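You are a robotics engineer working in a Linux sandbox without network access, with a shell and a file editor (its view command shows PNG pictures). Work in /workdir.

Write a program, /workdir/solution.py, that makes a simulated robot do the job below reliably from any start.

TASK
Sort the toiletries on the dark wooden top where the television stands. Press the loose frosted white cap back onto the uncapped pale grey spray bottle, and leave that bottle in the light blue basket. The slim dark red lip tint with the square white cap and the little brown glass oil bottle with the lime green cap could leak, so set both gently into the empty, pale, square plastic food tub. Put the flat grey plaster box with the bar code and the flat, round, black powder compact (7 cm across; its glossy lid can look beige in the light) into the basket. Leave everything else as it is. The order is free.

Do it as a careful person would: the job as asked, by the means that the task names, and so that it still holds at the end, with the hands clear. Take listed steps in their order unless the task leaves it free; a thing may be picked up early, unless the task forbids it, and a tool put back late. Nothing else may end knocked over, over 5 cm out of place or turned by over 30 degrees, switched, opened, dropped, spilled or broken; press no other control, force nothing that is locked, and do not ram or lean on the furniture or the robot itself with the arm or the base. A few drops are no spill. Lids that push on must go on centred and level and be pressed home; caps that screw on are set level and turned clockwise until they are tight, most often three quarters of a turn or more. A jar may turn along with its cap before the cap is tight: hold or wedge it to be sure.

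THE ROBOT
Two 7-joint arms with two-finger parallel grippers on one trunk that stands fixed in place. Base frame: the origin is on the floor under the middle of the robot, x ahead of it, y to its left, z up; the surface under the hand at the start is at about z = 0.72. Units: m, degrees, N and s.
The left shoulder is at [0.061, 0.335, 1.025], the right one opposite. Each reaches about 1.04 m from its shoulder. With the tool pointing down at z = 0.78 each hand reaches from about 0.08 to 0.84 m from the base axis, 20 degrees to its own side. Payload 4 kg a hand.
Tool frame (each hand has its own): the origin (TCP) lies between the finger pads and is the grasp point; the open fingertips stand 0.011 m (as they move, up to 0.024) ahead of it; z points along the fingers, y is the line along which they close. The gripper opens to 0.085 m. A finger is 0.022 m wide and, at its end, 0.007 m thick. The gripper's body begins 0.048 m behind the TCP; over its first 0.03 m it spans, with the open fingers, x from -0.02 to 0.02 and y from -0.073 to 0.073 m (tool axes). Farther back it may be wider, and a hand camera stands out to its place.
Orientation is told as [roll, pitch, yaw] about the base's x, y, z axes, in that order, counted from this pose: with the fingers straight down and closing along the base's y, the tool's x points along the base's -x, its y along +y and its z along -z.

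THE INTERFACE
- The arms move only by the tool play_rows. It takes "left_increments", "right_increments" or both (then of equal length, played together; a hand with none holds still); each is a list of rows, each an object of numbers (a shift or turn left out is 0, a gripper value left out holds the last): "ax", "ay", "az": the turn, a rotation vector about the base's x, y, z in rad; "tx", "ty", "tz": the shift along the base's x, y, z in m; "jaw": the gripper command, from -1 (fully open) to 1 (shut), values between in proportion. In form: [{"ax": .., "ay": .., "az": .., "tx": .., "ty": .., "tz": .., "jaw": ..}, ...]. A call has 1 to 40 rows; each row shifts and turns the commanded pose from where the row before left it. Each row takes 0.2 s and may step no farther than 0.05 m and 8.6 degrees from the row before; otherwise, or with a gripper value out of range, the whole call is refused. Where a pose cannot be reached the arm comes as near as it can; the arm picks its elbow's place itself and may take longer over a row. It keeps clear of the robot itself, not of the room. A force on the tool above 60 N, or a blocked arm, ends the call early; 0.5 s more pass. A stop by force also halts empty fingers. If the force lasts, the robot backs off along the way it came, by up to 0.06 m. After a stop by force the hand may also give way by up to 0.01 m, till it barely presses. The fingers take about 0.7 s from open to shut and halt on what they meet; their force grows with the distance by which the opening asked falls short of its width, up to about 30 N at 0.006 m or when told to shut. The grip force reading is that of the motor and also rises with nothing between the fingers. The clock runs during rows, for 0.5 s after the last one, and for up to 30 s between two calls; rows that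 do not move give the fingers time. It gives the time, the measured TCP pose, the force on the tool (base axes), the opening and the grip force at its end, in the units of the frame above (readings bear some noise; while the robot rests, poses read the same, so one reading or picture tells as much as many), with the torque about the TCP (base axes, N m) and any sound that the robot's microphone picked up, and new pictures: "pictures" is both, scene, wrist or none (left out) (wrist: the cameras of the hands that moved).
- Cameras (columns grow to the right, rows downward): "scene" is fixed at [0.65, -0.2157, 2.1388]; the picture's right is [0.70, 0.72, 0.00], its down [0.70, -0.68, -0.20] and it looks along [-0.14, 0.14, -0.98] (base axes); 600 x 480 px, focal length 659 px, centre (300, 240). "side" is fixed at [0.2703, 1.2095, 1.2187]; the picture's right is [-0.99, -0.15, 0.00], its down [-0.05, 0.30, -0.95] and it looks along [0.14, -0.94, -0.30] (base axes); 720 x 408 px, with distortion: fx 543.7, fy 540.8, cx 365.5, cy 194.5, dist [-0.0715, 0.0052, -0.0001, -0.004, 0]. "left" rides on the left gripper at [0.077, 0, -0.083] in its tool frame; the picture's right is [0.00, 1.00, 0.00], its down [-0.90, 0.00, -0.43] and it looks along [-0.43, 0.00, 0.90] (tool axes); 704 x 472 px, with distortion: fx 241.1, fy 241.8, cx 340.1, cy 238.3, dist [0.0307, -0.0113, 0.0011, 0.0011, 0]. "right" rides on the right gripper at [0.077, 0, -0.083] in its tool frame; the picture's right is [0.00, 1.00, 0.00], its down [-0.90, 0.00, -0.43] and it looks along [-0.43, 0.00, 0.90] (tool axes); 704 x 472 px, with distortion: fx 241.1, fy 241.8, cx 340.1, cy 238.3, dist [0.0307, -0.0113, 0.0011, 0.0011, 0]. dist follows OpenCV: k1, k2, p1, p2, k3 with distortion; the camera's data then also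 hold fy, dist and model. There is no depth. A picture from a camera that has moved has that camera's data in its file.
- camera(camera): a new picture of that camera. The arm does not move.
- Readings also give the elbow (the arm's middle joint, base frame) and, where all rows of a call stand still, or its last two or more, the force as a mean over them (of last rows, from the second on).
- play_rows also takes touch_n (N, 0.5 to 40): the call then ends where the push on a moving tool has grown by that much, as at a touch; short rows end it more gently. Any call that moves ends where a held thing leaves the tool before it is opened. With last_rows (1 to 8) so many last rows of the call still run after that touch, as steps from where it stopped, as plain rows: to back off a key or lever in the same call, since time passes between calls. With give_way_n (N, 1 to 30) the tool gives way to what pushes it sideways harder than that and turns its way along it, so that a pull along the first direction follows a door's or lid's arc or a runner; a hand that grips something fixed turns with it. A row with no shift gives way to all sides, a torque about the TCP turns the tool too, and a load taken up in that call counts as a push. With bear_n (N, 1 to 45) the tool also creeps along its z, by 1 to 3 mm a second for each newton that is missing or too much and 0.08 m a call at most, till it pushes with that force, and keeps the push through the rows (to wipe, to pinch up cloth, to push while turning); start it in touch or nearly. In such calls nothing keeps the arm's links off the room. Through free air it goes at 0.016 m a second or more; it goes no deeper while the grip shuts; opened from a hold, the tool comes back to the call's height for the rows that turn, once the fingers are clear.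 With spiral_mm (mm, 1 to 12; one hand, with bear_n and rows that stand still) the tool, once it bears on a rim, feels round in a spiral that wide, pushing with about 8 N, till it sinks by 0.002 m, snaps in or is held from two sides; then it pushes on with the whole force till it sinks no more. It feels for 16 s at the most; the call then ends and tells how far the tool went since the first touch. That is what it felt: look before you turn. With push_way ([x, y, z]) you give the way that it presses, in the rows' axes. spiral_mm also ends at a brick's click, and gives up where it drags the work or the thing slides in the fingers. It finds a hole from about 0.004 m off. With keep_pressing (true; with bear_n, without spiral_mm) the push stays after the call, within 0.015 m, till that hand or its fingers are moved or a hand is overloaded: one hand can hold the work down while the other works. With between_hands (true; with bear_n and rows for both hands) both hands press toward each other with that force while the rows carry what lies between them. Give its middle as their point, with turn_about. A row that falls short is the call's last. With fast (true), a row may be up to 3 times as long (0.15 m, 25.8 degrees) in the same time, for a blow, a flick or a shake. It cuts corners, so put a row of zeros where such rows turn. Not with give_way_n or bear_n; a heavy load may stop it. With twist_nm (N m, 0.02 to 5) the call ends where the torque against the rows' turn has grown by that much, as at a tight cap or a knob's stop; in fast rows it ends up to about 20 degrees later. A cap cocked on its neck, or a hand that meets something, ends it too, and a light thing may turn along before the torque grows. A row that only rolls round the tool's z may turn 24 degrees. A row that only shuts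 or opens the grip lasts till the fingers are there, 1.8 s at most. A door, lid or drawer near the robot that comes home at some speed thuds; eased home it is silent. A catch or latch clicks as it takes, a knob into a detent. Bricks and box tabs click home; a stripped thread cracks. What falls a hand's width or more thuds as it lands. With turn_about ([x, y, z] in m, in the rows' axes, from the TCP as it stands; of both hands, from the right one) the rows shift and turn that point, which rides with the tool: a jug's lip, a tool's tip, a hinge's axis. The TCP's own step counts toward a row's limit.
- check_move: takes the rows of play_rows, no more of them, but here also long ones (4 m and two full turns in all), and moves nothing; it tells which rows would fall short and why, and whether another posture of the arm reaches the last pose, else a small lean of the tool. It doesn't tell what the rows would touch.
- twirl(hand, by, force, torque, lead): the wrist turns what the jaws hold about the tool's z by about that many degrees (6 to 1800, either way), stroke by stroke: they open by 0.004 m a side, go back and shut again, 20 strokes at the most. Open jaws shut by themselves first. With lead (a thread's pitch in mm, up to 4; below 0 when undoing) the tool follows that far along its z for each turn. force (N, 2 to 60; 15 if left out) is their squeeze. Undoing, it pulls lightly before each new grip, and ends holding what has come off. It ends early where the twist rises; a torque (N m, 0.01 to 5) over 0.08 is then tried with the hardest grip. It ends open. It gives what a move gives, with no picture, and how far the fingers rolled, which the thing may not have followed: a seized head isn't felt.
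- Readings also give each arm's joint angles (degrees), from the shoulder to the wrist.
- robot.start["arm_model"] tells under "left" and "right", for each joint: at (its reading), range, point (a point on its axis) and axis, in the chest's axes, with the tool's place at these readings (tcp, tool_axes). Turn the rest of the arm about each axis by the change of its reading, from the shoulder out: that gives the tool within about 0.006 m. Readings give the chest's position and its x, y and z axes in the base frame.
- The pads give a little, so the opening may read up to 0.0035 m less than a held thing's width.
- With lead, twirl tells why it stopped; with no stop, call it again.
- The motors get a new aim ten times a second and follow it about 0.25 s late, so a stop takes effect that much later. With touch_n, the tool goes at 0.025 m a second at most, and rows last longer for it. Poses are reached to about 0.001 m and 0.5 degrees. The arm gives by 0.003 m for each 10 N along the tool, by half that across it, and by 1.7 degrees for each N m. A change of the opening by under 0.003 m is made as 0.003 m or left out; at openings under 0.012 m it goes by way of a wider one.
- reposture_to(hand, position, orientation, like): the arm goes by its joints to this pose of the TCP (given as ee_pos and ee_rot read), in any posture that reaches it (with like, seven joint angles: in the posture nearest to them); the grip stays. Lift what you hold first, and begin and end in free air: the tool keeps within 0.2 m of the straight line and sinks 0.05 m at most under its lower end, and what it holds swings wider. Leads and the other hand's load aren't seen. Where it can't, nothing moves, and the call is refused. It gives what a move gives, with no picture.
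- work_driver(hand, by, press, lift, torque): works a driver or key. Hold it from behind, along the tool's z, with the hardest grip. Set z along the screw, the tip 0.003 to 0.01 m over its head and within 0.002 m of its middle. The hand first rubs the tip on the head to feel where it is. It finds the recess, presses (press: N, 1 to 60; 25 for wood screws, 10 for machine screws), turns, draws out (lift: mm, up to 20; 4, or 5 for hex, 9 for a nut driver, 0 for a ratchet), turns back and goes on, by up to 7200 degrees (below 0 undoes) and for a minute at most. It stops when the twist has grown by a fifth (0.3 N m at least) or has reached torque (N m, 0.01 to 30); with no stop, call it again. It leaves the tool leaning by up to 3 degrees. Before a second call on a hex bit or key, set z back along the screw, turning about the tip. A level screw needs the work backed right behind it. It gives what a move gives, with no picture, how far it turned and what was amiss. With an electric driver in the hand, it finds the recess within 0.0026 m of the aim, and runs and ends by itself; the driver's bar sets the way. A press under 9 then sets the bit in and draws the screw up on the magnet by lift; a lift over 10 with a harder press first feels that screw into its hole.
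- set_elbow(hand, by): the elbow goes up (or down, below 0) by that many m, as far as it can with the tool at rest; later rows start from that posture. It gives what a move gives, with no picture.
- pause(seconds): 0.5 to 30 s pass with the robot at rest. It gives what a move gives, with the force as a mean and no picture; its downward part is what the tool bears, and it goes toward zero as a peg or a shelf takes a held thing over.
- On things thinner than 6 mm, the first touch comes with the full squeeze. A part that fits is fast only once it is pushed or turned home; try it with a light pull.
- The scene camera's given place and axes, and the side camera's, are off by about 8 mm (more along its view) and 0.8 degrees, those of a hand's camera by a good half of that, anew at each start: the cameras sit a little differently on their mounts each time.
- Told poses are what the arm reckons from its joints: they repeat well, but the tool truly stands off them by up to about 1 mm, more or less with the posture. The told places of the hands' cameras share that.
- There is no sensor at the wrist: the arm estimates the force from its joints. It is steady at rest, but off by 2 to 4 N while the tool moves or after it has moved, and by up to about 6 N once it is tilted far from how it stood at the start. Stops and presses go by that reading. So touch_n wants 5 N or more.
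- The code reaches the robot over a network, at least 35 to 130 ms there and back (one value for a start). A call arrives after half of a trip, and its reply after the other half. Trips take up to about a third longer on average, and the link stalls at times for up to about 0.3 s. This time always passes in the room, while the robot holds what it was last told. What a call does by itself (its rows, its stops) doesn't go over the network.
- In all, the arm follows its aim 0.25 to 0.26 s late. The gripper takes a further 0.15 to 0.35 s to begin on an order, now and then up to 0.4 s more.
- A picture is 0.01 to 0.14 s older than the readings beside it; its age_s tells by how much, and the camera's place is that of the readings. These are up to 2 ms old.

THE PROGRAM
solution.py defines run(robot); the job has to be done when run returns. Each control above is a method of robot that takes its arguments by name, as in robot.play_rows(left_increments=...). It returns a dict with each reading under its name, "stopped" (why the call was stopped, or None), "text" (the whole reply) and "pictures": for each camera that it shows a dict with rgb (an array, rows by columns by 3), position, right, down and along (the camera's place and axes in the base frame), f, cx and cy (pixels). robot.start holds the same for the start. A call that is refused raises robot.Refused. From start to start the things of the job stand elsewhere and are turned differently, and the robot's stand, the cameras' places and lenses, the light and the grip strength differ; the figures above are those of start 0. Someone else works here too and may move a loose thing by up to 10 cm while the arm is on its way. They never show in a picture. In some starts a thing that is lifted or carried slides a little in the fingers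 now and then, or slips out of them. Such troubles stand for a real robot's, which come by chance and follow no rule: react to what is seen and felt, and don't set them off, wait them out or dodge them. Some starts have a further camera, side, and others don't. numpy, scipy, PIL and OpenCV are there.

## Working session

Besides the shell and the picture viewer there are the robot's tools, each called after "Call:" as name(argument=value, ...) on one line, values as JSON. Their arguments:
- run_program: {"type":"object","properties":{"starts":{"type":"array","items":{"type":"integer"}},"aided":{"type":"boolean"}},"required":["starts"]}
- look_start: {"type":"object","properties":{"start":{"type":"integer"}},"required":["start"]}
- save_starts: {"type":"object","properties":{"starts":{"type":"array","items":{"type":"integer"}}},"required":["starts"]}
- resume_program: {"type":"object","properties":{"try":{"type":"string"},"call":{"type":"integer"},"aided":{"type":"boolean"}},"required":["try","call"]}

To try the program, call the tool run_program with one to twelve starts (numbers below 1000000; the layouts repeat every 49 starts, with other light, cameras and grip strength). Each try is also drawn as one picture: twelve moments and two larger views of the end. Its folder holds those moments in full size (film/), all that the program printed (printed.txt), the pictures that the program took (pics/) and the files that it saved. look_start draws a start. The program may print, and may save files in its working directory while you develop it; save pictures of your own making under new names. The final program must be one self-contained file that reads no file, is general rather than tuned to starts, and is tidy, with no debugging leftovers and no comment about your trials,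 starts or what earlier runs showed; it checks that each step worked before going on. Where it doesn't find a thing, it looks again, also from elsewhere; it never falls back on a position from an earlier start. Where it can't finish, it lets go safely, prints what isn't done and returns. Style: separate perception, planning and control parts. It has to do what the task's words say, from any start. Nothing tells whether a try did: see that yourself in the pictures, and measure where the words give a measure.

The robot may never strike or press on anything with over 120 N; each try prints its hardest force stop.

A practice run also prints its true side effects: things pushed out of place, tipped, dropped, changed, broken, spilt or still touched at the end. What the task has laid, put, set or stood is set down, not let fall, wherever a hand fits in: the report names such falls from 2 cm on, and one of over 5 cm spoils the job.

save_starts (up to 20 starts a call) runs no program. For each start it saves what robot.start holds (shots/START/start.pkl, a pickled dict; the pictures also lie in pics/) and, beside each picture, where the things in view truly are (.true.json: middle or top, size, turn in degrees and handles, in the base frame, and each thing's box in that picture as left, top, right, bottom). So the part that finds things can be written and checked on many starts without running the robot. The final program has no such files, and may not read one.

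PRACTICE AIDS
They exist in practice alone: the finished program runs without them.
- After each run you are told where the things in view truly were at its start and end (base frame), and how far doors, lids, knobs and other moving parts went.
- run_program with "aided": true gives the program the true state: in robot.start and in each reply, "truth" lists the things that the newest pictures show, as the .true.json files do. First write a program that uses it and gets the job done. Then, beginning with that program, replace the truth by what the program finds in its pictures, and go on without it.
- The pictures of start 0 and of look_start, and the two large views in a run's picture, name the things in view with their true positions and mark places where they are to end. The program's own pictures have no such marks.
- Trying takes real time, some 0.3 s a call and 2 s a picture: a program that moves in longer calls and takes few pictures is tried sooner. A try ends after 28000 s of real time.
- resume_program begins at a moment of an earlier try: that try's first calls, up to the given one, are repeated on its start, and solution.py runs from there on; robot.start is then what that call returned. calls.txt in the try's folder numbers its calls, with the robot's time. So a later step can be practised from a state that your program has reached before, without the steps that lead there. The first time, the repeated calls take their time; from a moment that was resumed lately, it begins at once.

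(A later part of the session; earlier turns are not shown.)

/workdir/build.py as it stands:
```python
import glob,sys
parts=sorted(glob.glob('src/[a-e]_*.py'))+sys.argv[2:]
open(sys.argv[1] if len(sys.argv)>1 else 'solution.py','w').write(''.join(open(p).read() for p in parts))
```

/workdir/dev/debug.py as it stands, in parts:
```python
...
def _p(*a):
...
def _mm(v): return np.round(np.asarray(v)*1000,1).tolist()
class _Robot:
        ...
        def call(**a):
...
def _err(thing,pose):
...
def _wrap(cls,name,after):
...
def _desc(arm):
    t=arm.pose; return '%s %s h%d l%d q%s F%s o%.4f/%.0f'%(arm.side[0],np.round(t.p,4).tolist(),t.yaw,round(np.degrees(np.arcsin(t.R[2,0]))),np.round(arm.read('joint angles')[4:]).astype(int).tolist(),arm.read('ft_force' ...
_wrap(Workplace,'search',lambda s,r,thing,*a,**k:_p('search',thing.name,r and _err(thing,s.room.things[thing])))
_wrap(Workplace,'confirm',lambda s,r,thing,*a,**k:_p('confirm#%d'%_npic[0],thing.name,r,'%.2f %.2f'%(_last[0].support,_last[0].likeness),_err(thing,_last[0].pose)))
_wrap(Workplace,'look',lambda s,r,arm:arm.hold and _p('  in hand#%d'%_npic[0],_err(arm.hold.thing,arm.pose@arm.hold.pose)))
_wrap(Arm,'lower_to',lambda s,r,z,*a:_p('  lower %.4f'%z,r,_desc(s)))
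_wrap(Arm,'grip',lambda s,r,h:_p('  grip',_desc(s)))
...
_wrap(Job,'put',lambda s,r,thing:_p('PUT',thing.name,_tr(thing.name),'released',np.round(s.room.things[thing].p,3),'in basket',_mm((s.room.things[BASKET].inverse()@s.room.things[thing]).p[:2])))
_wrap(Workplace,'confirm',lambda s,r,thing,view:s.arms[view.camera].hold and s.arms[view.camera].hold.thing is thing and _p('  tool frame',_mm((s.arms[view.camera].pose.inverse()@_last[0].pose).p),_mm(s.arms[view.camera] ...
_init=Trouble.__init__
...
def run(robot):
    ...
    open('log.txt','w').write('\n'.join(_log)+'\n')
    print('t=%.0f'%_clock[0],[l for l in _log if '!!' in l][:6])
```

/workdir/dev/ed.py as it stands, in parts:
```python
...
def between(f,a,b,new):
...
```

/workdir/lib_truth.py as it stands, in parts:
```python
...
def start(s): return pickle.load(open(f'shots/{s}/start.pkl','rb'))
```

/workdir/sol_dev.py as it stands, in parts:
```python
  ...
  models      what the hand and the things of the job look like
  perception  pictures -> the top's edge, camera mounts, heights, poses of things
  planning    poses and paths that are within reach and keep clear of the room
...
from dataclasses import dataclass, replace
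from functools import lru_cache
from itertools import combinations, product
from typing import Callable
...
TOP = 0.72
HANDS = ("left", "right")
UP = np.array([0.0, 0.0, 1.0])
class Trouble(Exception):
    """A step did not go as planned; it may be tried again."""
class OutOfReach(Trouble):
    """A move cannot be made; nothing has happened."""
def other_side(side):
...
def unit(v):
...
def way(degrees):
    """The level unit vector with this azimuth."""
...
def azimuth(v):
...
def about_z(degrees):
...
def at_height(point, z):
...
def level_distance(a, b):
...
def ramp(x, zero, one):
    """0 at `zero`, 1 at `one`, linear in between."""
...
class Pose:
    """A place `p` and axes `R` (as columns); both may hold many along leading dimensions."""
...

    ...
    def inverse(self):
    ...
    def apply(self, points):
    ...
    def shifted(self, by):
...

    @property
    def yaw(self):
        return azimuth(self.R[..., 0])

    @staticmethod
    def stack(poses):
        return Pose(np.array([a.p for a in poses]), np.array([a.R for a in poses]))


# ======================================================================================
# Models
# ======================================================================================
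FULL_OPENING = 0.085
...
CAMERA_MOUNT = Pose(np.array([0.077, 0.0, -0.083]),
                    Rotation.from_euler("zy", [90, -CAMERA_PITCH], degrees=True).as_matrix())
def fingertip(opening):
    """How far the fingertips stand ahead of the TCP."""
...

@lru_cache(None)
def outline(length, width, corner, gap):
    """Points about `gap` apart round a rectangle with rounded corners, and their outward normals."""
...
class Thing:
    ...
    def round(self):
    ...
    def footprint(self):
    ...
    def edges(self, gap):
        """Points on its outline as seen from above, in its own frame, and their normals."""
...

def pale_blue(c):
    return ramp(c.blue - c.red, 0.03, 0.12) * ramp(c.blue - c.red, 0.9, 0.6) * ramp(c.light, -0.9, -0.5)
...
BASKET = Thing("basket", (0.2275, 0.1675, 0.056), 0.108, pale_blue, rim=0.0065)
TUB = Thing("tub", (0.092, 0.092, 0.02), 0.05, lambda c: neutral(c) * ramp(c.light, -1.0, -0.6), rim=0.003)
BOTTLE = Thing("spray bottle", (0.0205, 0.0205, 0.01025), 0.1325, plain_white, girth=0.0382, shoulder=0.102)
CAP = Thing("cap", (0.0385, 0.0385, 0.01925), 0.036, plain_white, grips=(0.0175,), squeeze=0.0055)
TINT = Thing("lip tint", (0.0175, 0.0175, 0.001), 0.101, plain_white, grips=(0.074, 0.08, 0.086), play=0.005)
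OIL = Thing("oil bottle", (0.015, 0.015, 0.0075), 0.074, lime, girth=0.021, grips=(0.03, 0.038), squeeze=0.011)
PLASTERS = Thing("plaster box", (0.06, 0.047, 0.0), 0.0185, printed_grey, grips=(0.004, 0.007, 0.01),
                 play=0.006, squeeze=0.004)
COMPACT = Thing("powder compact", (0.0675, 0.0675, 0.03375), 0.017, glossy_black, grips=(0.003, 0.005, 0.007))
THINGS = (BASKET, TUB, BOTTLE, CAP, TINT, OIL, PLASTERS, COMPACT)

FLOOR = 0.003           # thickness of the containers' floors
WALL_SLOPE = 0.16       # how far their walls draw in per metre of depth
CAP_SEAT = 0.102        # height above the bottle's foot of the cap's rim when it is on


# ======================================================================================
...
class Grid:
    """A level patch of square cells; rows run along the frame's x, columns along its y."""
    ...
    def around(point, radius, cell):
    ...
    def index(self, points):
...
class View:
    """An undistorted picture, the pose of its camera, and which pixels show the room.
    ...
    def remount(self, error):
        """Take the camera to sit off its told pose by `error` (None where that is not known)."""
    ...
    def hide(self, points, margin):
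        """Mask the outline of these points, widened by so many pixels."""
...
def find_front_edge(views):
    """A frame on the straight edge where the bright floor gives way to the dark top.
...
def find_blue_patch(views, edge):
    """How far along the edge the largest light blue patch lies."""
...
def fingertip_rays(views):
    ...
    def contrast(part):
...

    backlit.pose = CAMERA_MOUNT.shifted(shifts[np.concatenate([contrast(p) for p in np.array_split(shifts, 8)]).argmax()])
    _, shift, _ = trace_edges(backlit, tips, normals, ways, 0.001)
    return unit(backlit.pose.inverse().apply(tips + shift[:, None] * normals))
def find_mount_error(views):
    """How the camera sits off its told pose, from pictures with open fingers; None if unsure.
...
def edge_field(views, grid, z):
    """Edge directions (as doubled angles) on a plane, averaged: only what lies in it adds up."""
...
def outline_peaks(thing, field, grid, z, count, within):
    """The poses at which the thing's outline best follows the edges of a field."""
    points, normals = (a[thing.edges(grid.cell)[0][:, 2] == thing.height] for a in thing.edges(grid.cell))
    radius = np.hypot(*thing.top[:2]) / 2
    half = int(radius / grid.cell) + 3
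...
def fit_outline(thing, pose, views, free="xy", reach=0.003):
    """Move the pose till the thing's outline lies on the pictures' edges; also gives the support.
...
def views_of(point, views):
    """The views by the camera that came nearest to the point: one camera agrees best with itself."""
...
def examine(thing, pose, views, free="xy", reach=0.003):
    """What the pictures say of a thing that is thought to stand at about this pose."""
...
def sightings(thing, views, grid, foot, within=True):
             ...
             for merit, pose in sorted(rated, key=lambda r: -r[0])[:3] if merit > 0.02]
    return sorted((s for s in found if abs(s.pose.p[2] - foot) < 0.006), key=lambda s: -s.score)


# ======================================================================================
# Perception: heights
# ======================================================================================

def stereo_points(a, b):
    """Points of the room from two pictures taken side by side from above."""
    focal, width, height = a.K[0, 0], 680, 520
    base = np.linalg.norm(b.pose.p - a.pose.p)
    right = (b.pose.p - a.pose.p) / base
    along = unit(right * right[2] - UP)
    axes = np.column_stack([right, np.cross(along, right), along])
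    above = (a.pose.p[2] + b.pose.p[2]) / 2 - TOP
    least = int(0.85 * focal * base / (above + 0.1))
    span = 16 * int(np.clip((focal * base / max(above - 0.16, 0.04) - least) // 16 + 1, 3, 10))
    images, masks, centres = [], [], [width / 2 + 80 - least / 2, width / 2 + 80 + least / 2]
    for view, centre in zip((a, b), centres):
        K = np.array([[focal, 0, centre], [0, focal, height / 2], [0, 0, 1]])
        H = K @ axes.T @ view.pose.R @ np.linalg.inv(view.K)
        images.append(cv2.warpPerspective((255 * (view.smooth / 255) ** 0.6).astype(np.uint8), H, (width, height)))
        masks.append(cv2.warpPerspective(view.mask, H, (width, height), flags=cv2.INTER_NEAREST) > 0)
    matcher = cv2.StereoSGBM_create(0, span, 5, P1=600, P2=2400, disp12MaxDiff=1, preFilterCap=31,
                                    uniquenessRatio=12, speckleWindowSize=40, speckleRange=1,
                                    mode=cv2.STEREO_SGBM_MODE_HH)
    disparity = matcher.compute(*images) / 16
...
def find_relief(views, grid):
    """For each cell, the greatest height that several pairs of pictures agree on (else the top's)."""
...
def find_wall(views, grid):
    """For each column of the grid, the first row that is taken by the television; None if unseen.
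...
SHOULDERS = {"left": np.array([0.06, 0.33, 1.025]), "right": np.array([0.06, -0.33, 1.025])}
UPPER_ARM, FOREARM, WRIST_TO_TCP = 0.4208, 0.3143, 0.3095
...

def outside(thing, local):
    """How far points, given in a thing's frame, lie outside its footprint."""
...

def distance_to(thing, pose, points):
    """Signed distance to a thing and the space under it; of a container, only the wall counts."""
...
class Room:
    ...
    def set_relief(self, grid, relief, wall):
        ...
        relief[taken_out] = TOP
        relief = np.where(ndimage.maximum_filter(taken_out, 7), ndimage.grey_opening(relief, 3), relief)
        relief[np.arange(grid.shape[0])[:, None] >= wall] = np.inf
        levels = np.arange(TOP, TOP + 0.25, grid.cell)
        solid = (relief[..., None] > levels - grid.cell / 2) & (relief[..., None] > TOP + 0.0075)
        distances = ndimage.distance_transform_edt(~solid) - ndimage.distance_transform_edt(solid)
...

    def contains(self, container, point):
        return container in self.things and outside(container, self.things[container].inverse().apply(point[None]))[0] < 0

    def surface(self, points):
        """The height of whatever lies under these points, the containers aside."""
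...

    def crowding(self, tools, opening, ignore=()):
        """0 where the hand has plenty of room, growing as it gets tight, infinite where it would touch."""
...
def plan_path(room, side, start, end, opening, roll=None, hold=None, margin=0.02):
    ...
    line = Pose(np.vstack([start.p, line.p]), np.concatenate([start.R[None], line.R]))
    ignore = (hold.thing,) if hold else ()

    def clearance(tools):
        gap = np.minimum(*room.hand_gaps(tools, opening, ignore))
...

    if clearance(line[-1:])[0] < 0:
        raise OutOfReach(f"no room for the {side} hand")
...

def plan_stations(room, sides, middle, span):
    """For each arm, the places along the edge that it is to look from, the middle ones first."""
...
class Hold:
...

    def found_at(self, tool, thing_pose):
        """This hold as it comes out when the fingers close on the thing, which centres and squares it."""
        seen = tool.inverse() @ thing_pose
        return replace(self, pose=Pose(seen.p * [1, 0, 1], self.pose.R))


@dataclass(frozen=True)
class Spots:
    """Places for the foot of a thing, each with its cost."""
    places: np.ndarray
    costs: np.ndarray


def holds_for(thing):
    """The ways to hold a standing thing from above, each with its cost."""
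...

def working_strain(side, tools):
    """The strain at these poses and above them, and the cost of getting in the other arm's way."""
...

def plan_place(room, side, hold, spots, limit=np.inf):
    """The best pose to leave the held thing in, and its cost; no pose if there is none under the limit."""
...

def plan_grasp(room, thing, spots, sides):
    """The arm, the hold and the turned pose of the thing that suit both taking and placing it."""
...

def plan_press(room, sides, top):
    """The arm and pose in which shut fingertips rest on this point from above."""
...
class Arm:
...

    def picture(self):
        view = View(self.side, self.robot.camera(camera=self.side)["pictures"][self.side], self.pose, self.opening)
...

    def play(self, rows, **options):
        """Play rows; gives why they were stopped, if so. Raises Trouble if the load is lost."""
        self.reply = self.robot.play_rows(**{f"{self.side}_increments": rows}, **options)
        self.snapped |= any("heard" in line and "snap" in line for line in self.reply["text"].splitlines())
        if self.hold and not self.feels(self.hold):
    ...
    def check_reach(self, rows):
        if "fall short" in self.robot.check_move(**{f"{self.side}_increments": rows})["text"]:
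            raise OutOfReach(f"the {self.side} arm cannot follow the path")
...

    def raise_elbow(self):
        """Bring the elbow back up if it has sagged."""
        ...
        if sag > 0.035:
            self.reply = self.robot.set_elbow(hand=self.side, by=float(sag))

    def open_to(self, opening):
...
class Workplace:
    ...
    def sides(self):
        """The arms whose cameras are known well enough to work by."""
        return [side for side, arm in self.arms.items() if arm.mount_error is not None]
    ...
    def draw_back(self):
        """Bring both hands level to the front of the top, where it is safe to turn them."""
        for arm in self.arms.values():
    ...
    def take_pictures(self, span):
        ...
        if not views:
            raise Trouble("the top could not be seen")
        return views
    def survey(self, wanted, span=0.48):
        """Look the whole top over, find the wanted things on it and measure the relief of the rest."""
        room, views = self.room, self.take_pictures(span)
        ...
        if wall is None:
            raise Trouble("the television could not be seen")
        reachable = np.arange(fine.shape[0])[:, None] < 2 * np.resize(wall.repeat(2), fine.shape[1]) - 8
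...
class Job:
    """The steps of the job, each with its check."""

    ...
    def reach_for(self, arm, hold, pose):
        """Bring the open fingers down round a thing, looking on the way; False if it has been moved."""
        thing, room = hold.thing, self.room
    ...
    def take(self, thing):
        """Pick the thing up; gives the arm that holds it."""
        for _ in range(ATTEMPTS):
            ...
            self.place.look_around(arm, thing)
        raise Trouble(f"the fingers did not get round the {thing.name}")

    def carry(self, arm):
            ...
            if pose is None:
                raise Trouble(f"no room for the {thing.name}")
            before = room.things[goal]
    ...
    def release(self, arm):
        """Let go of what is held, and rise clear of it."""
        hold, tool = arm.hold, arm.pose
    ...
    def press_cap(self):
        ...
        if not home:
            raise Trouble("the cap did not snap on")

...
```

```bash
cd /workdir && cp -r src /tmp/src_before && cat > /tmp/e1.py <<'E'
from dev.ed import *
# ---- models
sub(A,'''CAP_SEAT = 0.102        # height above the bottle's foot of the cap's rim when it is on
''','''CAP_SEAT = 0.102        # height above the bottle's foot of the cap's rim when it is on
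COLLAR = 0.112          # height of the collar's top, over which the cap only just fits
''')
sub(A,'''THINGS = (BASKET, TUB, BOTTLE, CAP, TINT, OIL, PLASTERS, COMPACT)
''','''THINGS = (BASKET, TUB, BOTTLE, CAP, TINT, OIL, PLASTERS, COMPACT)
GOALS = {CAP: BOTTLE, OIL: TUB, TINT: TUB, PLASTERS: BASKET, COMPACT: BASKET}
''')
# ---- perception
sub(B,'''    points, normals = (a[thing.edges(grid.cell)[0][:, 2] == thing.height] for a in thing.edges(grid.cell))
''','''    points, normals = thing.edges(grid.cell)
    on_top = points[:, 2] == thing.height
    points, normals = points[on_top], normals[on_top]
''')
sub(B,'''    backlit.pose = CAMERA_MOUNT.shifted(shifts[np.concatenate([contrast(p) for p in np.array_split(shifts, 8)]).argmax()])
''','''    contrasts = np.concatenate([contrast(part) for part in np.array_split(shifts, 8)])
    backlit.pose = CAMERA_MOUNT.shifted(shifts[contrasts.argmax()])
''')
sub(B,'''    return sorted((s for s in found if abs(s.pose.p[2] - foot) < 0.006), key=lambda s: -s.score)
''','''    return sorted((s for s in found if abs(s.pose.p[2] - foot) < 0.006), key=lambda s: -s.score)


def best_sighting(thing, guesses, views, free):
    """The best of the fits that start from these poses."""
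    pose, _ = max((fit_outline(thing, guess, views, free, 0.004) for guess in guesses), key=lambda fit: fit[1])
    return examine(thing, pose, views, free)


def sighting_in_fingers(thing, pose, view):
    """Where a held thing shows that may have slid from this pose along the pads."""
    slides = np.array([(x, 0.0, z) for x in (0.0, -0.005, 0.005) for z in np.arange(-0.015, 0.0151, 0.005)])
    return best_sighting(thing, [pose.shifted(view.tool.R @ slide) for slide in slides], [view], "xyz")


def sighting_in_basket(thing, basket, views):
    """Where a flat thing shows that lies, maybe aslant, on what is in the basket; None if nowhere."""
    grid, views = Grid.around(basket.p, BASKET.top[0] / 2, 0.0015), views_of(basket.p, views)
    within = outside(BASKET, (grid.places(TOP) - basket.p) @ basket.R) < -0.02
    peaks = [peak for z in TOP + np.arange(0.065, 0.125, 0.01)
             for peak in outline_peaks(thing, edge_field(views, grid, z), grid, z, 3, within)]
    tilts = Rotation.from_rotvec(np.radians(20) * np.vstack([np.zeros(3), way(np.arange(0.0, 360, 60))])).as_matrix()
    guesses = [Pose(pose.p + thing.height * (UP - tilt[:, 2]), tilt @ pose.R)
               for _, pose in sorted(peaks, key=lambda peak: -peak[0])[:8] for tilt in tilts]
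    return best_sighting(thing, guesses, views, "xyzt") if guesses else None
''')
# ---- planning
s=open(C).read(); i=s.index('def outside(thing'); j=s.index('def distance_to'); f=s[i:j]; open(C,'w').write(s[:i]+s[j:])
sub(A,'def pale_blue(c):',f+'def pale_blue(c):')
sub(C,'''        relief = np.where(ndimage.maximum_filter(taken_out, 7), ndimage.grey_opening(relief, 3), relief)
''','''        relief = np.where(ndimage.maximum_filter(taken_out, 7), ndimage.grey_opening(relief, 3), relief)
        parts, _ = ndimage.label(relief > TOP + 0.02, np.ones((3, 3)))
        relief[(parts > 0) & (np.bincount(parts.ravel())[parts] < 20)] = TOP
''')
sub(C,'''    def crowding(self''','''    def clearance(self, tools, opening, hold):
        """The least distance of the hand, and of what it holds, from the room."""
        ignore = (hold.thing,) if hold else ()
        gap = np.minimum(*self.hand_gaps(tools, opening, ignore))
        if hold:
            foot = (tools @ hold.pose).apply(load_points(hold.thing))
            gap = np.minimum(gap, np.minimum(self.gaps(foot, ignore), foot[..., 2] - TOP).min(-1))
        return gap

    def crowding(self''')
between(C,'''    ignore = (hold.thing,) if hold else ()

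    def clearance(tools):''','''    if clearance(line[-1:])''','''    clearance = partial(room.clearance, opening=opening, hold=hold)
''')
sub(A,'from functools import lru_cache','from functools import lru_cache, partial')
sub(C,'''def plan_stations(''','''def plan_glances(room, side, axes, target, distance, opening, hold):
    """Tool poses with these axes, best first and some way apart, that show the target beyond the fingers."""
    across, down, scales = (a.ravel() for a in np.meshgrid(
        np.linspace(-0.6, 0.6, 9), np.linspace(-0.65, -0.15, 6), [0.85, 1.0, 1.2, 1.45, 1.7]))
    rays = unit(np.column_stack([across, down, np.ones(len(down))])) @ (axes @ CAMERA_MOUNT.R).T
    tools = Pose(target - distance * scales[:, None] * rays - axes @ CAMERA_MOUNT.p, np.tile(axes, (len(rays), 1, 1)))
    costs = working_strain(side, tools, 0.02) + across ** 2 + 4 * (down + 0.35) ** 2 + np.abs(scales - 1)
    costs[room.clearance(tools, opening, hold) < 0.015] = np.inf
    while np.isfinite(costs.min()):
        best = tools[costs.argmin()]
        yield best
        costs[np.linalg.norm(tools.p - best.p, axis=1) < 0.25 * distance] = np.inf


def plan_stations(''')
s=open(C).read(); i=s.index('def working_strain'); j=s.index('def plan_place'); open(C,'w').write(s[:i]+s[j:])
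sub(C,'''@lru_cache(None)
def hand_balls''','''def working_strain(side, tools, lift=0.07):
    """The strain at these poses and above them, and the cost of getting in the other arm's way."""
    from_other = np.linalg.norm((tools.p - SHOULDERS[other_side(side)])[..., :2], axis=-1)
    return np.maximum(strain(side, tools), strain(side, tools.shifted(lift * UP))) + 4 * ramp(from_other, 0.48, 0.3)


@lru_cache(None)
def hand_balls''')
between(C,'''    def found_at(''','''def holds_for''','''    def found_at(self, tool, thing_pose):
        """This hold with the thing at the place where it was seen; the fingers keep it square."""
        return replace(self, pose=Pose((tool.inverse() @ thing_pose).p, self.pose.R))


@dataclass(frozen=True)
class Spots:
    """Places for the foot of a thing, each with its cost."""
    places: np.ndarray
    costs: np.ndarray
    on_bottle: bool = False


''')
between(C,'def plan_place','def plan_grasp','''def hook(side):
    """How the cap moves in its own frame, from over the collar's top, to slip over the collar.

    One side (1 or -1 along x) dips past the collar's edge and is drawn against it, which centres
    the cap; then the other side is let down.
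    """
    keys = np.array([(0.003, 0.008, 14), (0.003, 0.0027, 14), (-0.002, 0.0027, 14), (-0.002, -0.003, 0), (0, -0.004, 0)])
    steps = [np.linspace(a, b, 5)[[1, 2, 3, 4, 4]] for a, b in zip(keys, keys[1:])]
    along, up, tilt = np.vstack([keys[0], *steps]).T
    return Pose(np.column_stack([side * along, np.zeros(len(up)), up]),
                Rotation.from_euler("y", side * tilt[:, None], degrees=True).as_matrix())


def hook_costs(room, side, hold, seats):
    """The cost of hooking the held cap on toward 1 and toward -1, for these poses of the seated cap."""
    tools = [hold.tool_at(seats.shifted((COLLAR - CAP_SEAT) * UP) @ hook(toward)[0]) for toward in (1, -1)]
    return [strain(side, tool) + room.crowding(tool, hold.width, (CAP, BOTTLE)) for tool in tools]


def plan_place(room, side, hold, spots, limit=np.inf):
    """The best pose to leave the held thing in, and its cost; no pose if there is none under the limit."""
    poses = turned(spots.places, HEADINGS)
    tools = hold.tool_at(poses)

    def tightness(i):
        if spots.on_bottle:
            return room.crowding(tools[i], hold.loose, (CAP, BOTTLE)) + np.minimum(*hook_costs(room, side, hold, poses[i]))
        foot = poses[i].shifted(0.008 * UP).apply(load_points(hold.thing))
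        fits = room.gaps(foot, (hold.thing,)).min(-1) > 0.002
        return np.where(fits, room.crowding(tools[i], hold.loose, (hold.thing,)), np.inf)

    best, cost = cheapest(np.repeat(spots.costs, len(HEADINGS)) + working_strain(side, tools), tightness, limit)
    return (None if best is None else poses[best]), cost


''')
sub(C,'''def plan_press(''','''def goal_spots(room, thing):
    """Where the job wants this thing."""
    if GOALS[thing] is BOTTLE:
        return Spots(room.things[BOTTLE].p[None] + CAP_SEAT * UP, np.zeros(1), on_bottle=True)
    return tub_spots(room, thing) if GOALS[thing] is TUB else basket_spots(room, thing)


def spare_spots(room, thing, failed):
    """Places on the top at or near where a thing was taken from, and away from those that have failed."""
    origin = at_height(room.things[thing].p, TOP)
    places = origin + np.vstack([np.zeros(3), *(r * way(np.arange(0.0, 360, 20)) for r in (0.04, 0.08, 0.12, 0.16))])
    costs = 30 * np.linalg.norm(places - origin, axis=1)
    costs[1:][room.depth(places[1:]) < 0.03 + thing.footprint[0] / 2] = np.inf
    for i, place in enumerate(places):
        if room.foot_height(place) > TOP or any(level_distance(place, spot) < 0.05 for spot in failed):
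            costs[i] = np.inf
    return Spots(places, costs)


def plan_press(''')
sub(C,'''    def contains(self, container, point):
        return container in self.things and outside(container, self.things[container].inverse().apply(point[None]))[0] < 0
''','''    def contains(self, container, point):
        pose = self.things.get(container)
        return pose is not None and outside(container, (point - pose.p) @ pose.R) < 0
''')
# ---- control
sub(D,'''    def play(self, rows, **options):
        """Play rows; gives why they were stopped, if so. Raises Trouble if the load is lost."""
        self.reply = self.robot.play_rows(**{f"{self.side}_increments": rows}, **options)
''','''    def call(self, control, **arguments):
        try:
            return getattr(self.robot, control)(**arguments)
        except self.robot.Refused as refusal:
            raise OutOfReach(f"the {self.side} arm refused a move: {refusal}") from refusal

    def play(self, rows, **options):
        """Play rows; gives why they were stopped, if so. Raises Trouble if the load is lost."""
        self.reply = self.call("play_rows", **{f"{self.side}_increments": rows}, **options)
''')
sub(D,'''self.robot.check_move(**{f"{self.side}_increments": rows})''','''self.call("check_move", **{f"{self.side}_increments": rows})''')
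sub(D,'''self.robot.set_elbow(hand=self.side, by=float(sag))
''','''self.call("set_elbow", hand=self.side, by=float(sag))

    def unwind(self):
        """Swing the shoulder round to the hand's side; the hand has to be in free air."""
        self.reply = self.call("reposture_to", hand=self.side, position=self.read("ee_pos"),
                               orientation=self.read("ee_rot"), like=[self.bearing, 10, 0, 90, 0, 80, 0])
''')
sub(D,'''    def picture(self):''','''    @property
    def bearing(self):
        """The angle of the first joint at which the shoulder faces the wrist."""
        wrist = self.pose.p - WRIST_TO_TCP * self.pose.R[:, 2]
        return float(azimuth(wrist - SHOULDERS[self.side])) * (-1 if self.side == "left" else 1)

    @property
    def wound_up(self):
        return abs(self.read("joint angles")[0] - self.bearing) > 90

    def picture(self):''')
sub(D,'''    def raise_elbow(self):''','''    def feel_along(self, path):
        """Follow a path of small steps till its end or a touch."""
        rows = rows_along(self.pose, path, 1)
        self.check_reach(rows)
        self.play(rows, touch_n=5)

    def raise_elbow(self):''')
sub(D,'''    @property
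    def roll(self):''','''    @property
    def load(self):
        """The pose of the held thing."""
        return self.pose @ self.hold.pose

    @property
    def roll(self):''')
E
python /tmp/e1.py && cat > src/e_job.py <<'E'


# ======================================================================================
# The job
# ======================================================================================

ATTEMPTS = 4
SURE = 0.5              # the least score at which a sighting counts
STILL = 0.006           # a thing that is seen farther than this from its place has been moved


class Workplace:
    """The arms and what they know of the room: getting about and looking round."""

    def __init__(self, robot):
        self.arms = {side: Arm(robot, side) for side in HANDS}
        pictures = robot.start["pictures"]
        views = [View(side, pictures[side], arm.pose, arm.opening) for side, arm in self.arms.items()]
        views.append(View("scene", pictures["scene"]))
        self.room = Room(find_front_edge(views))
        self.middle = find_blue_patch(views, self.room.edge)
        self.surveys = 0
        self.handled = set()

    @property
    def sides(self):
        """The arms whose cameras are known well enough to work by."""
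        return [side for side, arm in self.arms.items() if arm.mount_error is not None]

    def travel(self, arm, end):
        rise, across, sink = plan_path(self.room, arm.side, arm.pose, end, arm.opening, arm.roll, arm.hold)
        if np.linalg.norm(rise.p[-1] - arm.pose.p) > 0.003:
            arm.follow(rise, 2)
        arm.follow(across)
        if np.linalg.norm(end.p - across.p[-1]) > 0.003:
            arm.follow(sink, 2)
        arm.raise_elbow()

    def park(self, arm, others=()):
        """Bring an arm to rest, clear of the other one's way through these tool poses."""
        other = self.arms[other_side(arm.side)]
        for parking in plan_parking(self.room, arm.side, arm.pose, [other.pose, *others])[:6]:
            with suppress(OutOfReach):
                if np.linalg.norm(parking.p - arm.pose.p) > 0.03 or arm.wound_up:
                    self.travel(arm, parking)
                if arm.wound_up:
                    arm.unwind()
                return

    def make_way(self, arm, tools):
        self.park(self.arms[other_side(arm.side)], tools)

    def get_ready(self):
        """Bring both hands level to the front of the top, where it is safe to turn them."""
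        for arm in self.arms.values():
            depth = self.room.depth(arm.pose.p)
            if depth > 0.04:
                arm.go(arm.pose.shifted((0.03 - depth) * self.room.edge.R[:, 0]), 4)
        for arm in self.arms.values():
            if arm.wound_up:
                self.park(arm)

    def take_pictures(self, span):
        """Pictures of the top from a row of places along its edge, which differ from survey to survey."""
        room, views = self.room, []
        for side, stations in plan_stations(room, HANDS, self.middle, span).items():
            arm, own = self.arms[side], []
            tools = [plan_survey_view(room, side, along, n) for n, along in enumerate(stations, self.surveys)]
            tools = [tool for tool in tools if tool is not None]
            self.make_way(arm, tools)
            arm.open_to(FULL_OPENING)
            for tool in tools:
                with suppress(OutOfReach):
                    self.travel(arm, tool)
                    own.append(arm.picture())
            if arm.mount_error is None:
                arm.mount_error = find_mount_error(own)
            if arm.mount_error is not None:
                for view in own:
                    view.remount(arm.mount_error)
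                views += own
        self.surveys += 1
        if not views:
            raise Trouble("the top could not be seen")
        return views

    def survey(self, wanted):
        """Look the whole top over, find the wanted things on it and measure the relief of the rest."""
        room = self.room
        span = 0.6 if self.surveys and any(thing not in room.things for thing in wanted) else 0.48
        views = self.take_pictures(span)
        room.edge = find_front_edge(views)
        coarse, fine = (room.strip(self.middle, span + 0.22, 0.38, cell) for cell in (0.003, 0.0015))
        wall = find_wall(views, coarse)
        if wall is None:
            raise Trouble("the television could not be seen")
        reachable = np.arange(fine.shape[0])[:, None] < 2 * np.resize(wall.repeat(2), fine.shape[1]) - 8
        for thing in wanted:
            self.locate(thing, views, fine, reachable)
        room.set_relief(coarse, find_relief(views, coarse), wall)
        if BASKET in room.things:
            self.middle = room.along(room.things[BASKET].p)

    def locate(self, thing, views, grid, within=True):
        """Note where these pictures show a thing, or that they don't; tells which."""
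        room = self.room
        if thing in room.things and self.confirm(thing, views_of(room.things[thing].p, views)):
            return True
        room.things.pop(thing, None)
        if thing in self.handled and GOALS[thing] is BASKET and BASKET in room.things:
            seen = sighting_in_basket(thing, room.things[BASKET], views)
            if seen and seen.score > SURE:
                top = seen.pose.p + thing.height * seen.pose.R[:, 2]
                room.things[thing] = Pose(top - thing.height * UP, about_z(seen.pose.yaw))
                return True
        found = sightings(thing, views, grid, TOP + FLOOR / 2, within)
        if found and found[0].score > SURE:
            pose = found[0].pose
            foot = TOP if thing.rim else room.foot_height(pose.p)
            room.things[thing] = fit_outline(thing, Pose(at_height(pose.p, foot), pose.R), views)[0]
        return thing in room.things

    def confirm(self, thing, views):
        """Whether the pictures show the thing about where it was; if so, its pose is put right."""
        last = self.room.things[thing]
        seen = examine(thing, last, views, reach=0.004)
        if seen.support < SURE or level_distance(seen.pose.p, last.p) > STILL:
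            return False
        self.room.things[thing] = seen.pose
        return True

    def look(self, arm):
        """A picture of the room. A held thing is checked for having slid in the fingers, and masked."""
        view = arm.picture()
        if arm.hold:
            thing = arm.hold.thing
            seen = sighting_in_fingers(thing, arm.load, view)
            if seen.support > SURE and np.linalg.norm(seen.pose.p - arm.load.p) > 0.0035:
                arm.hold = arm.hold.found_at(arm.pose, seen.pose)
            foot = load_points(thing)
            view.hide(arm.load.apply(np.vstack([foot, foot + thing.height * UP])), 4)
        return view

    def glances(self, arm, thing, count, distance, axes=None):
        """So many pictures of the place where a thing should be, with the hand turned to these axes."""
        target, views = self.room.things[thing].p + thing.height * UP, []
        axes = arm.pose.R if axes is None else axes
        for tool in islice(plan_glances(self.room, arm.side, axes, target, distance, arm.opening, arm.hold), 8):
            with suppress(OutOfReach):
                self.travel(arm, tool)
                views.append(self.look(arm))
            if len(views) == count:
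                break
        if not views:
            raise Trouble(f"no place from which to see the {thing.name}")
        return views

    def look_around(self, arm, thing, count=3):
        """Find a thing again from a few places above where it was, and with it what belongs in it."""
        room, last = self.room, self.room.things[thing]
        views = self.glances(arm, thing, count, 0.22)
        grid = Grid.around(last.p, 0.14 + thing.top[0] / 2, 0.0015)
        near = np.linalg.norm((grid.places(0.0) - last.p)[..., :2], axis=-1) < 0.16
        held = arm.hold.thing if arm.hold else None
        contents = [t for t in room.things if thing is TUB and t not in (TUB, held) and room.contains(TUB, room.things[t].p)]
        for other in (thing, *contents):
            if not self.locate(other, views, grid, near):
                raise Trouble(f"the {other.name} is not where it should be")
        if thing is BASKET and level_distance(last.p, room.things[BASKET].p) > STILL:
            raise Trouble("the basket has been moved")


class Job:
    """The steps of the job, each with its check."""

    def __init__(self, robot):
        self.place = Workplace(robot)
        self.room, self.arms = self.place.room, self.place.arms
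        self.capped = False

    def cap_is_over(self, height):
        """Whether the cap is known to be on the bottle, no more than this far above its seat."""
        cap, bottle = self.room.things.get(CAP), self.room.things.get(BOTTLE)
        return bool(cap and bottle) and level_distance(cap.p, bottle.p) < 0.01 and cap.p[2] - bottle.p[2] < CAP_SEAT + height

    def is_done(self, thing):
        if thing is CAP:
            return self.capped
        return thing in self.room.things and self.room.contains(GOALS[thing], self.room.things[thing].p)

    def in_sight(self):
        """The things that a survey can find: not those that others may cover by now."""
        covered = [thing for thing, goal in GOALS.items() if goal is not TUB and self.is_done(thing)]
        if self.cap_is_over(0.03):
            covered.append(BOTTLE)
        return [thing for thing in THINGS if thing not in covered]

    def reach_for(self, arm, hold, pose):
        """Bring the open fingers down round a thing, looking on the way; False if it has been moved."""
        thing, room = hold.thing, self.room
        tool = hold.tool_at(pose)
        over = pose.p[2] + thing.height - tool.p[2] + fingertip(hold.wide) + 0.012
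        self.place.travel(arm, tool.shifted((over + 0.04) * UP))
        arm.open_to(hold.wide)
        for above in (over, 0.0, None):
            before = room.things[thing]
            if not self.place.confirm(thing, [arm.picture()]):
                return False
            tool = room.things[thing] @ before.inverse() @ tool
            if above is None:
                return True
            arm.settle(Pose(at_height(tool.p, arm.pose.p[2]), tool.R), 0.0008)
            if arm.lower_to(tool.p[2] + above, 0.004) and arm.pose.p[2] > tool.p[2] + 0.003:
                return False

    def take(self, thing):
        """Pick the thing up; gives the arm that holds it."""
        room = self.room
        for _ in range(3):
            side, hold, pose, goal = plan_grasp(room, thing, goal_spots(room, thing), self.place.sides)
            arm = self.arms[side]
            self.place.make_way(arm, [hold.tool_at(pose), hold.tool_at(goal)])
            room.things[thing] = pose
            if self.reach_for(arm, hold, pose):
                arm.grip(hold)
                self.place.handled.add(thing)
                self.place.confirm(thing, [arm.picture()])
                arm.hold = hold.found_at(arm.pose, room.things[thing])
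                return arm
            self.place.look_around(arm, thing)
        raise Trouble(f"the fingers did not get round the {thing.name}")

    def aim(self, arm):
        """Carry the held thing near its goal and look at that; gives the pose in which to leave it."""
        thing, room = arm.hold.thing, self.room
        goal = GOALS[thing]
        for _ in range(3):
            pose, _ = plan_place(room, arm.side, arm.hold, goal_spots(room, thing))
            if pose is None:
                raise Trouble(f"no room for the {thing.name}")
            before = room.things[goal]
            views = self.place.glances(arm, goal, 1, 0.13 + goal.top[0] / 2, arm.hold.tool_at(pose).R)
            if self.place.confirm(goal, views):
                return room.things[goal] @ before.inverse() @ pose
            self.place.look_around(arm, goal)
        raise Trouble(f"the {goal.name} is not seen in the same place twice")

    def set_down(self, arm, pose, above):
        """Lower the held thing from so high above this pose; whether it comes to bear about there."""
        tool = arm.hold.tool_at(pose)
        self.place.travel(arm, tool.shifted(above * UP))
        arm.settle(tool.shifted(above * UP), 0.001)
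        touched = arm.lower_to(tool.p[2] + 0.012, 0.004) or arm.lower_to(tool.p[2] - 0.04)
        return touched and arm.pose.p[2] < tool.p[2] + 0.022

    def release(self, arm):
        """Let go of what is held, and rise clear of it."""
        hold, pose = arm.hold, arm.load
        self.room.things[hold.thing] = Pose(pose.p, about_z(pose.yaw))
        arm.open_to(hold.loose)
        arm.go(arm.pose.shifted((pose.p[2] + hold.thing.height + 0.04 - arm.pose.p[2]) * UP))

    def put(self, thing):
        """Move a thing into its container, and see that it is there."""
        arm, goal = self.take(thing), GOALS[thing]
        for _ in range(3):
            pose = self.aim(arm)
            if self.set_down(arm, pose, max(TOP + goal.height + 0.025 - pose.p[2], 0.025)):
                break
        else:
            raise Trouble(f"the {thing.name} does not come to bear in the {goal.name}")
        self.release(arm)
        self.place.look_around(arm, TUB if goal is TUB else thing, 2)
        if not self.is_done(thing):
            raise Trouble(f"the {thing.name} did not stay in the {goal.name}")

    def hook_cap(self, arm, seat):
        """Feel for the collar's top with the held cap and hook the cap over it; whether it went down."""
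        costs = hook_costs(self.room, arm.side, arm.hold, seat)
        path = hook(1 if costs[0] < costs[1] else -1)
        collar = seat.shifted((COLLAR - CAP_SEAT) * UP)
        askew = collar @ Pose(path.p[0] * [1, 1, 0], np.eye(3))
        if not self.set_down(arm, askew, 0.032) or abs(arm.load.p[2] - collar.p[2]) > 0.008:
            return False
        collar = Pose(at_height(collar.p, arm.load.p[2]), collar.R)
        tools = arm.hold.tool_at(collar @ path)
        arm.go(arm.pose.shifted(0.008 * UP))
        arm.settle(tools[0], 0.0006)
        arm.feel_along(tools[1:])
        arm.lower_to(arm.hold.tool_at(collar).p[2] - 0.015)
        return arm.load.p[2] < collar.p[2] - 0.006

    def seat_cap(self):
        """Bring the cap down over the bottle's collar, trying a little to either side if it catches."""
        arm = self.take(CAP)
        for aside in (0.0, 0.002, -0.002, 0.0, 0.0035, -0.0035):
            seat = self.aim(arm)
            if self.hook_cap(arm, seat.shifted(aside * seat.R[:, 1])):
                self.release(arm)
                self.room.things[CAP] = seat
                return
            arm.go(arm.hold.tool_at(Pose(arm.load.p + 0.04 * UP, seat.R)))
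        raise Trouble("the cap does not go over the bottle's collar")

    def press_cap(self):
        """Press the cap home with the shut fingertips, unless it stands too high to be over the collar."""
        cap = self.room.things[CAP]
        side, tool = plan_press(self.room, self.place.sides, cap.p + CAP.height * UP)
        arm = self.arms[side]
        self.place.make_way(arm, [tool])
        self.place.travel(arm, tool.shifted(0.04 * UP))
        arm.open_to(0.0)
        arm.snapped = False
        arm.settle(tool.shifted(0.018 * UP))
        if not arm.lower_to(tool.p[2] - 0.008):
            raise Trouble("the cap is no longer on the bottle")
        too_high = arm.pose.p[2] - tool.p[2]
        if too_high > 0.0055:
            self.room.things[CAP] = cap.shifted(too_high * UP)
        else:
            self.capped = arm.press_until_snap(48)
        arm.go(arm.pose.shifted(0.05 * UP))
        if not self.capped:
            raise Trouble("the cap did not snap on")

    def do(self, thing):
        for needed in (thing, GOALS[thing]):
            if needed not in self.room.things:
                raise Trouble(f"the {needed.name} was not found")
        if thing is not CAP:
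            self.put(thing)
            return
        if not self.cap_is_over(0.004):
            self.seat_cap()
        self.press_cap()

    def put_aside(self, arm):
        """Stand the held thing on the top again."""
        failed = []
        while arm.hold and len(failed) < 6:
            pose, _ = plan_place(self.room, arm.side, arm.hold, spare_spots(self.room, arm.hold.thing, failed))
            if pose is None:
                return
            failed.append(pose.p)
            with suppress(Trouble):
                if self.set_down(arm, pose, 0.06):
                    self.release(arm)

    def clear_hands(self):
        """Set down what is held, and bring both arms to rest."""
        for arm in sorted(self.arms.values(), key=lambda arm: arm.pose.p[2]):
            self.put_aside(arm)
            with suppress(Trouble):
                self.place.park(arm)

    def run(self):
        """Work through the steps, looking the top over again after each trouble; gives what is not done."""
        tries, troubles, unsure = dict.fromkeys(GOALS, 0), {}, True
        with suppress(Trouble):
            self.place.get_ready()
        while todo := [thing for thing in GOALS if not self.is_done(thing) and tries[thing] < ATTEMPTS]:
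            thing = min(todo, key=lambda thing: tries[thing] // 2)
            tries[thing] += 1
            try:
                if unsure:
                    self.place.survey(self.in_sight())
                    unsure = False
                if not self.is_done(thing):
                    self.do(thing)
            except Trouble as trouble:
                troubles[thing], unsure = trouble, True
                self.clear_hands()
                if any(arm.hold for arm in self.arms.values()):
                    break
        self.clear_hands()
        return {thing: troubles.get(thing, "not tried") for thing in GOALS if not self.is_done(thing)}


def run(robot):
    job = Job(robot)
    undone = job.run()
    for thing, trouble in undone.items():
        print(f"Not done: {thing.name} {'onto' if thing is CAP else 'into'} the {GOALS[thing].name} ({trouble})")
    if not undone:
        print("The bottle is capped and all four things are in their containers.")
E
sed -i 's/from itertools import combinations, product/from itertools import combinations, islice, product/' src/a_common.py
cat > /tmp/e2.py <<'E'
from dev.ed import *
G='dev/debug.py'
between(G,"_wrap(Workplace,'search'","_wrap(Arm,'lower_to'",'''_sightings=sightings; _scores=[None]
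def sightings(*a):
    r=_sightings(*a); _scores[0]=['%.2f'%x.score for x in r]; return r
_sib=sighting_in_basket
def sighting_in_basket(thing,*a):
    r=_sib(thing,*a); _p('  heap',thing.name,r and ('%.2f %.2f'%(r.support,r.likeness),_err(thing,r.pose),round(np.degrees(np.arccos(r.pose.R[2,2]))))); return r
_sif=sighting_in_fingers
def sighting_in_fingers(thing,pose,view):
    r=_sif(thing,pose,view); _p('  in hand#%d'%_npic[0],_err(thing,pose),'seen %.2f'%r.support,_mm(r.pose.p-pose.p)); return r
def _loc(s,r,thing,*a,**k):
    _p('locate',thing.name,r and _err(thing,s.room.things[thing]),_scores[0]); _scores[0]=None
_wrap(Workplace,'locate',_loc)
_wrap(Workplace,'confirm',lambda s,r,thing,*a,**k:_p('confirm#%d'%_npic[0],thing.name,r,'%.2f %.2f'%(_last[0].support,_last[0].likeness),_err(thing,_last[0].pose)))
_wrap(Arm,'unwind',lambda s,r:_p('UNWOUND',s.read('joint angles')))
_wrap(Arm,'feel_along',lambda s,r,p:_p('  hooked',s.reply['stopped'],_desc(s)))
_wrap(Job,'hook_cap',lambda s,r,*a:_p('HOOK',r))
''')
between(G,"_wrap(Workplace,'confirm',lambda s,r,thing,view","_init=",'')
sub(G,"""    print('t=%.0f'%_clock[0],[l for l in _log if '!!' in l][:6])""","""    print('t=%.0f'%_clock[0],'hooks',''.join(l.split()[-1][0] for l in _log if 'HOOK' in l),[l for l in _log if '!!' in l][:6])""")
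E
python /tmp/e2.py; python build.py sol_dev.py; python build.py solution.py dev/debug.py; python -m pyflakes sol_dev.py 2>&1 | head; python -c "
from sol_dev import *
h=hook(1); print(h.p.shape,h.R.shape,h.R[0].round(2))"
```

```text
python3.13: No module named pyflakes
(21, 3) (21, 3, 3) [[ 0.97  0.    0.24]
 [ 0.    1.    0.  ]
 [-0.24  0.    0.97]]
```

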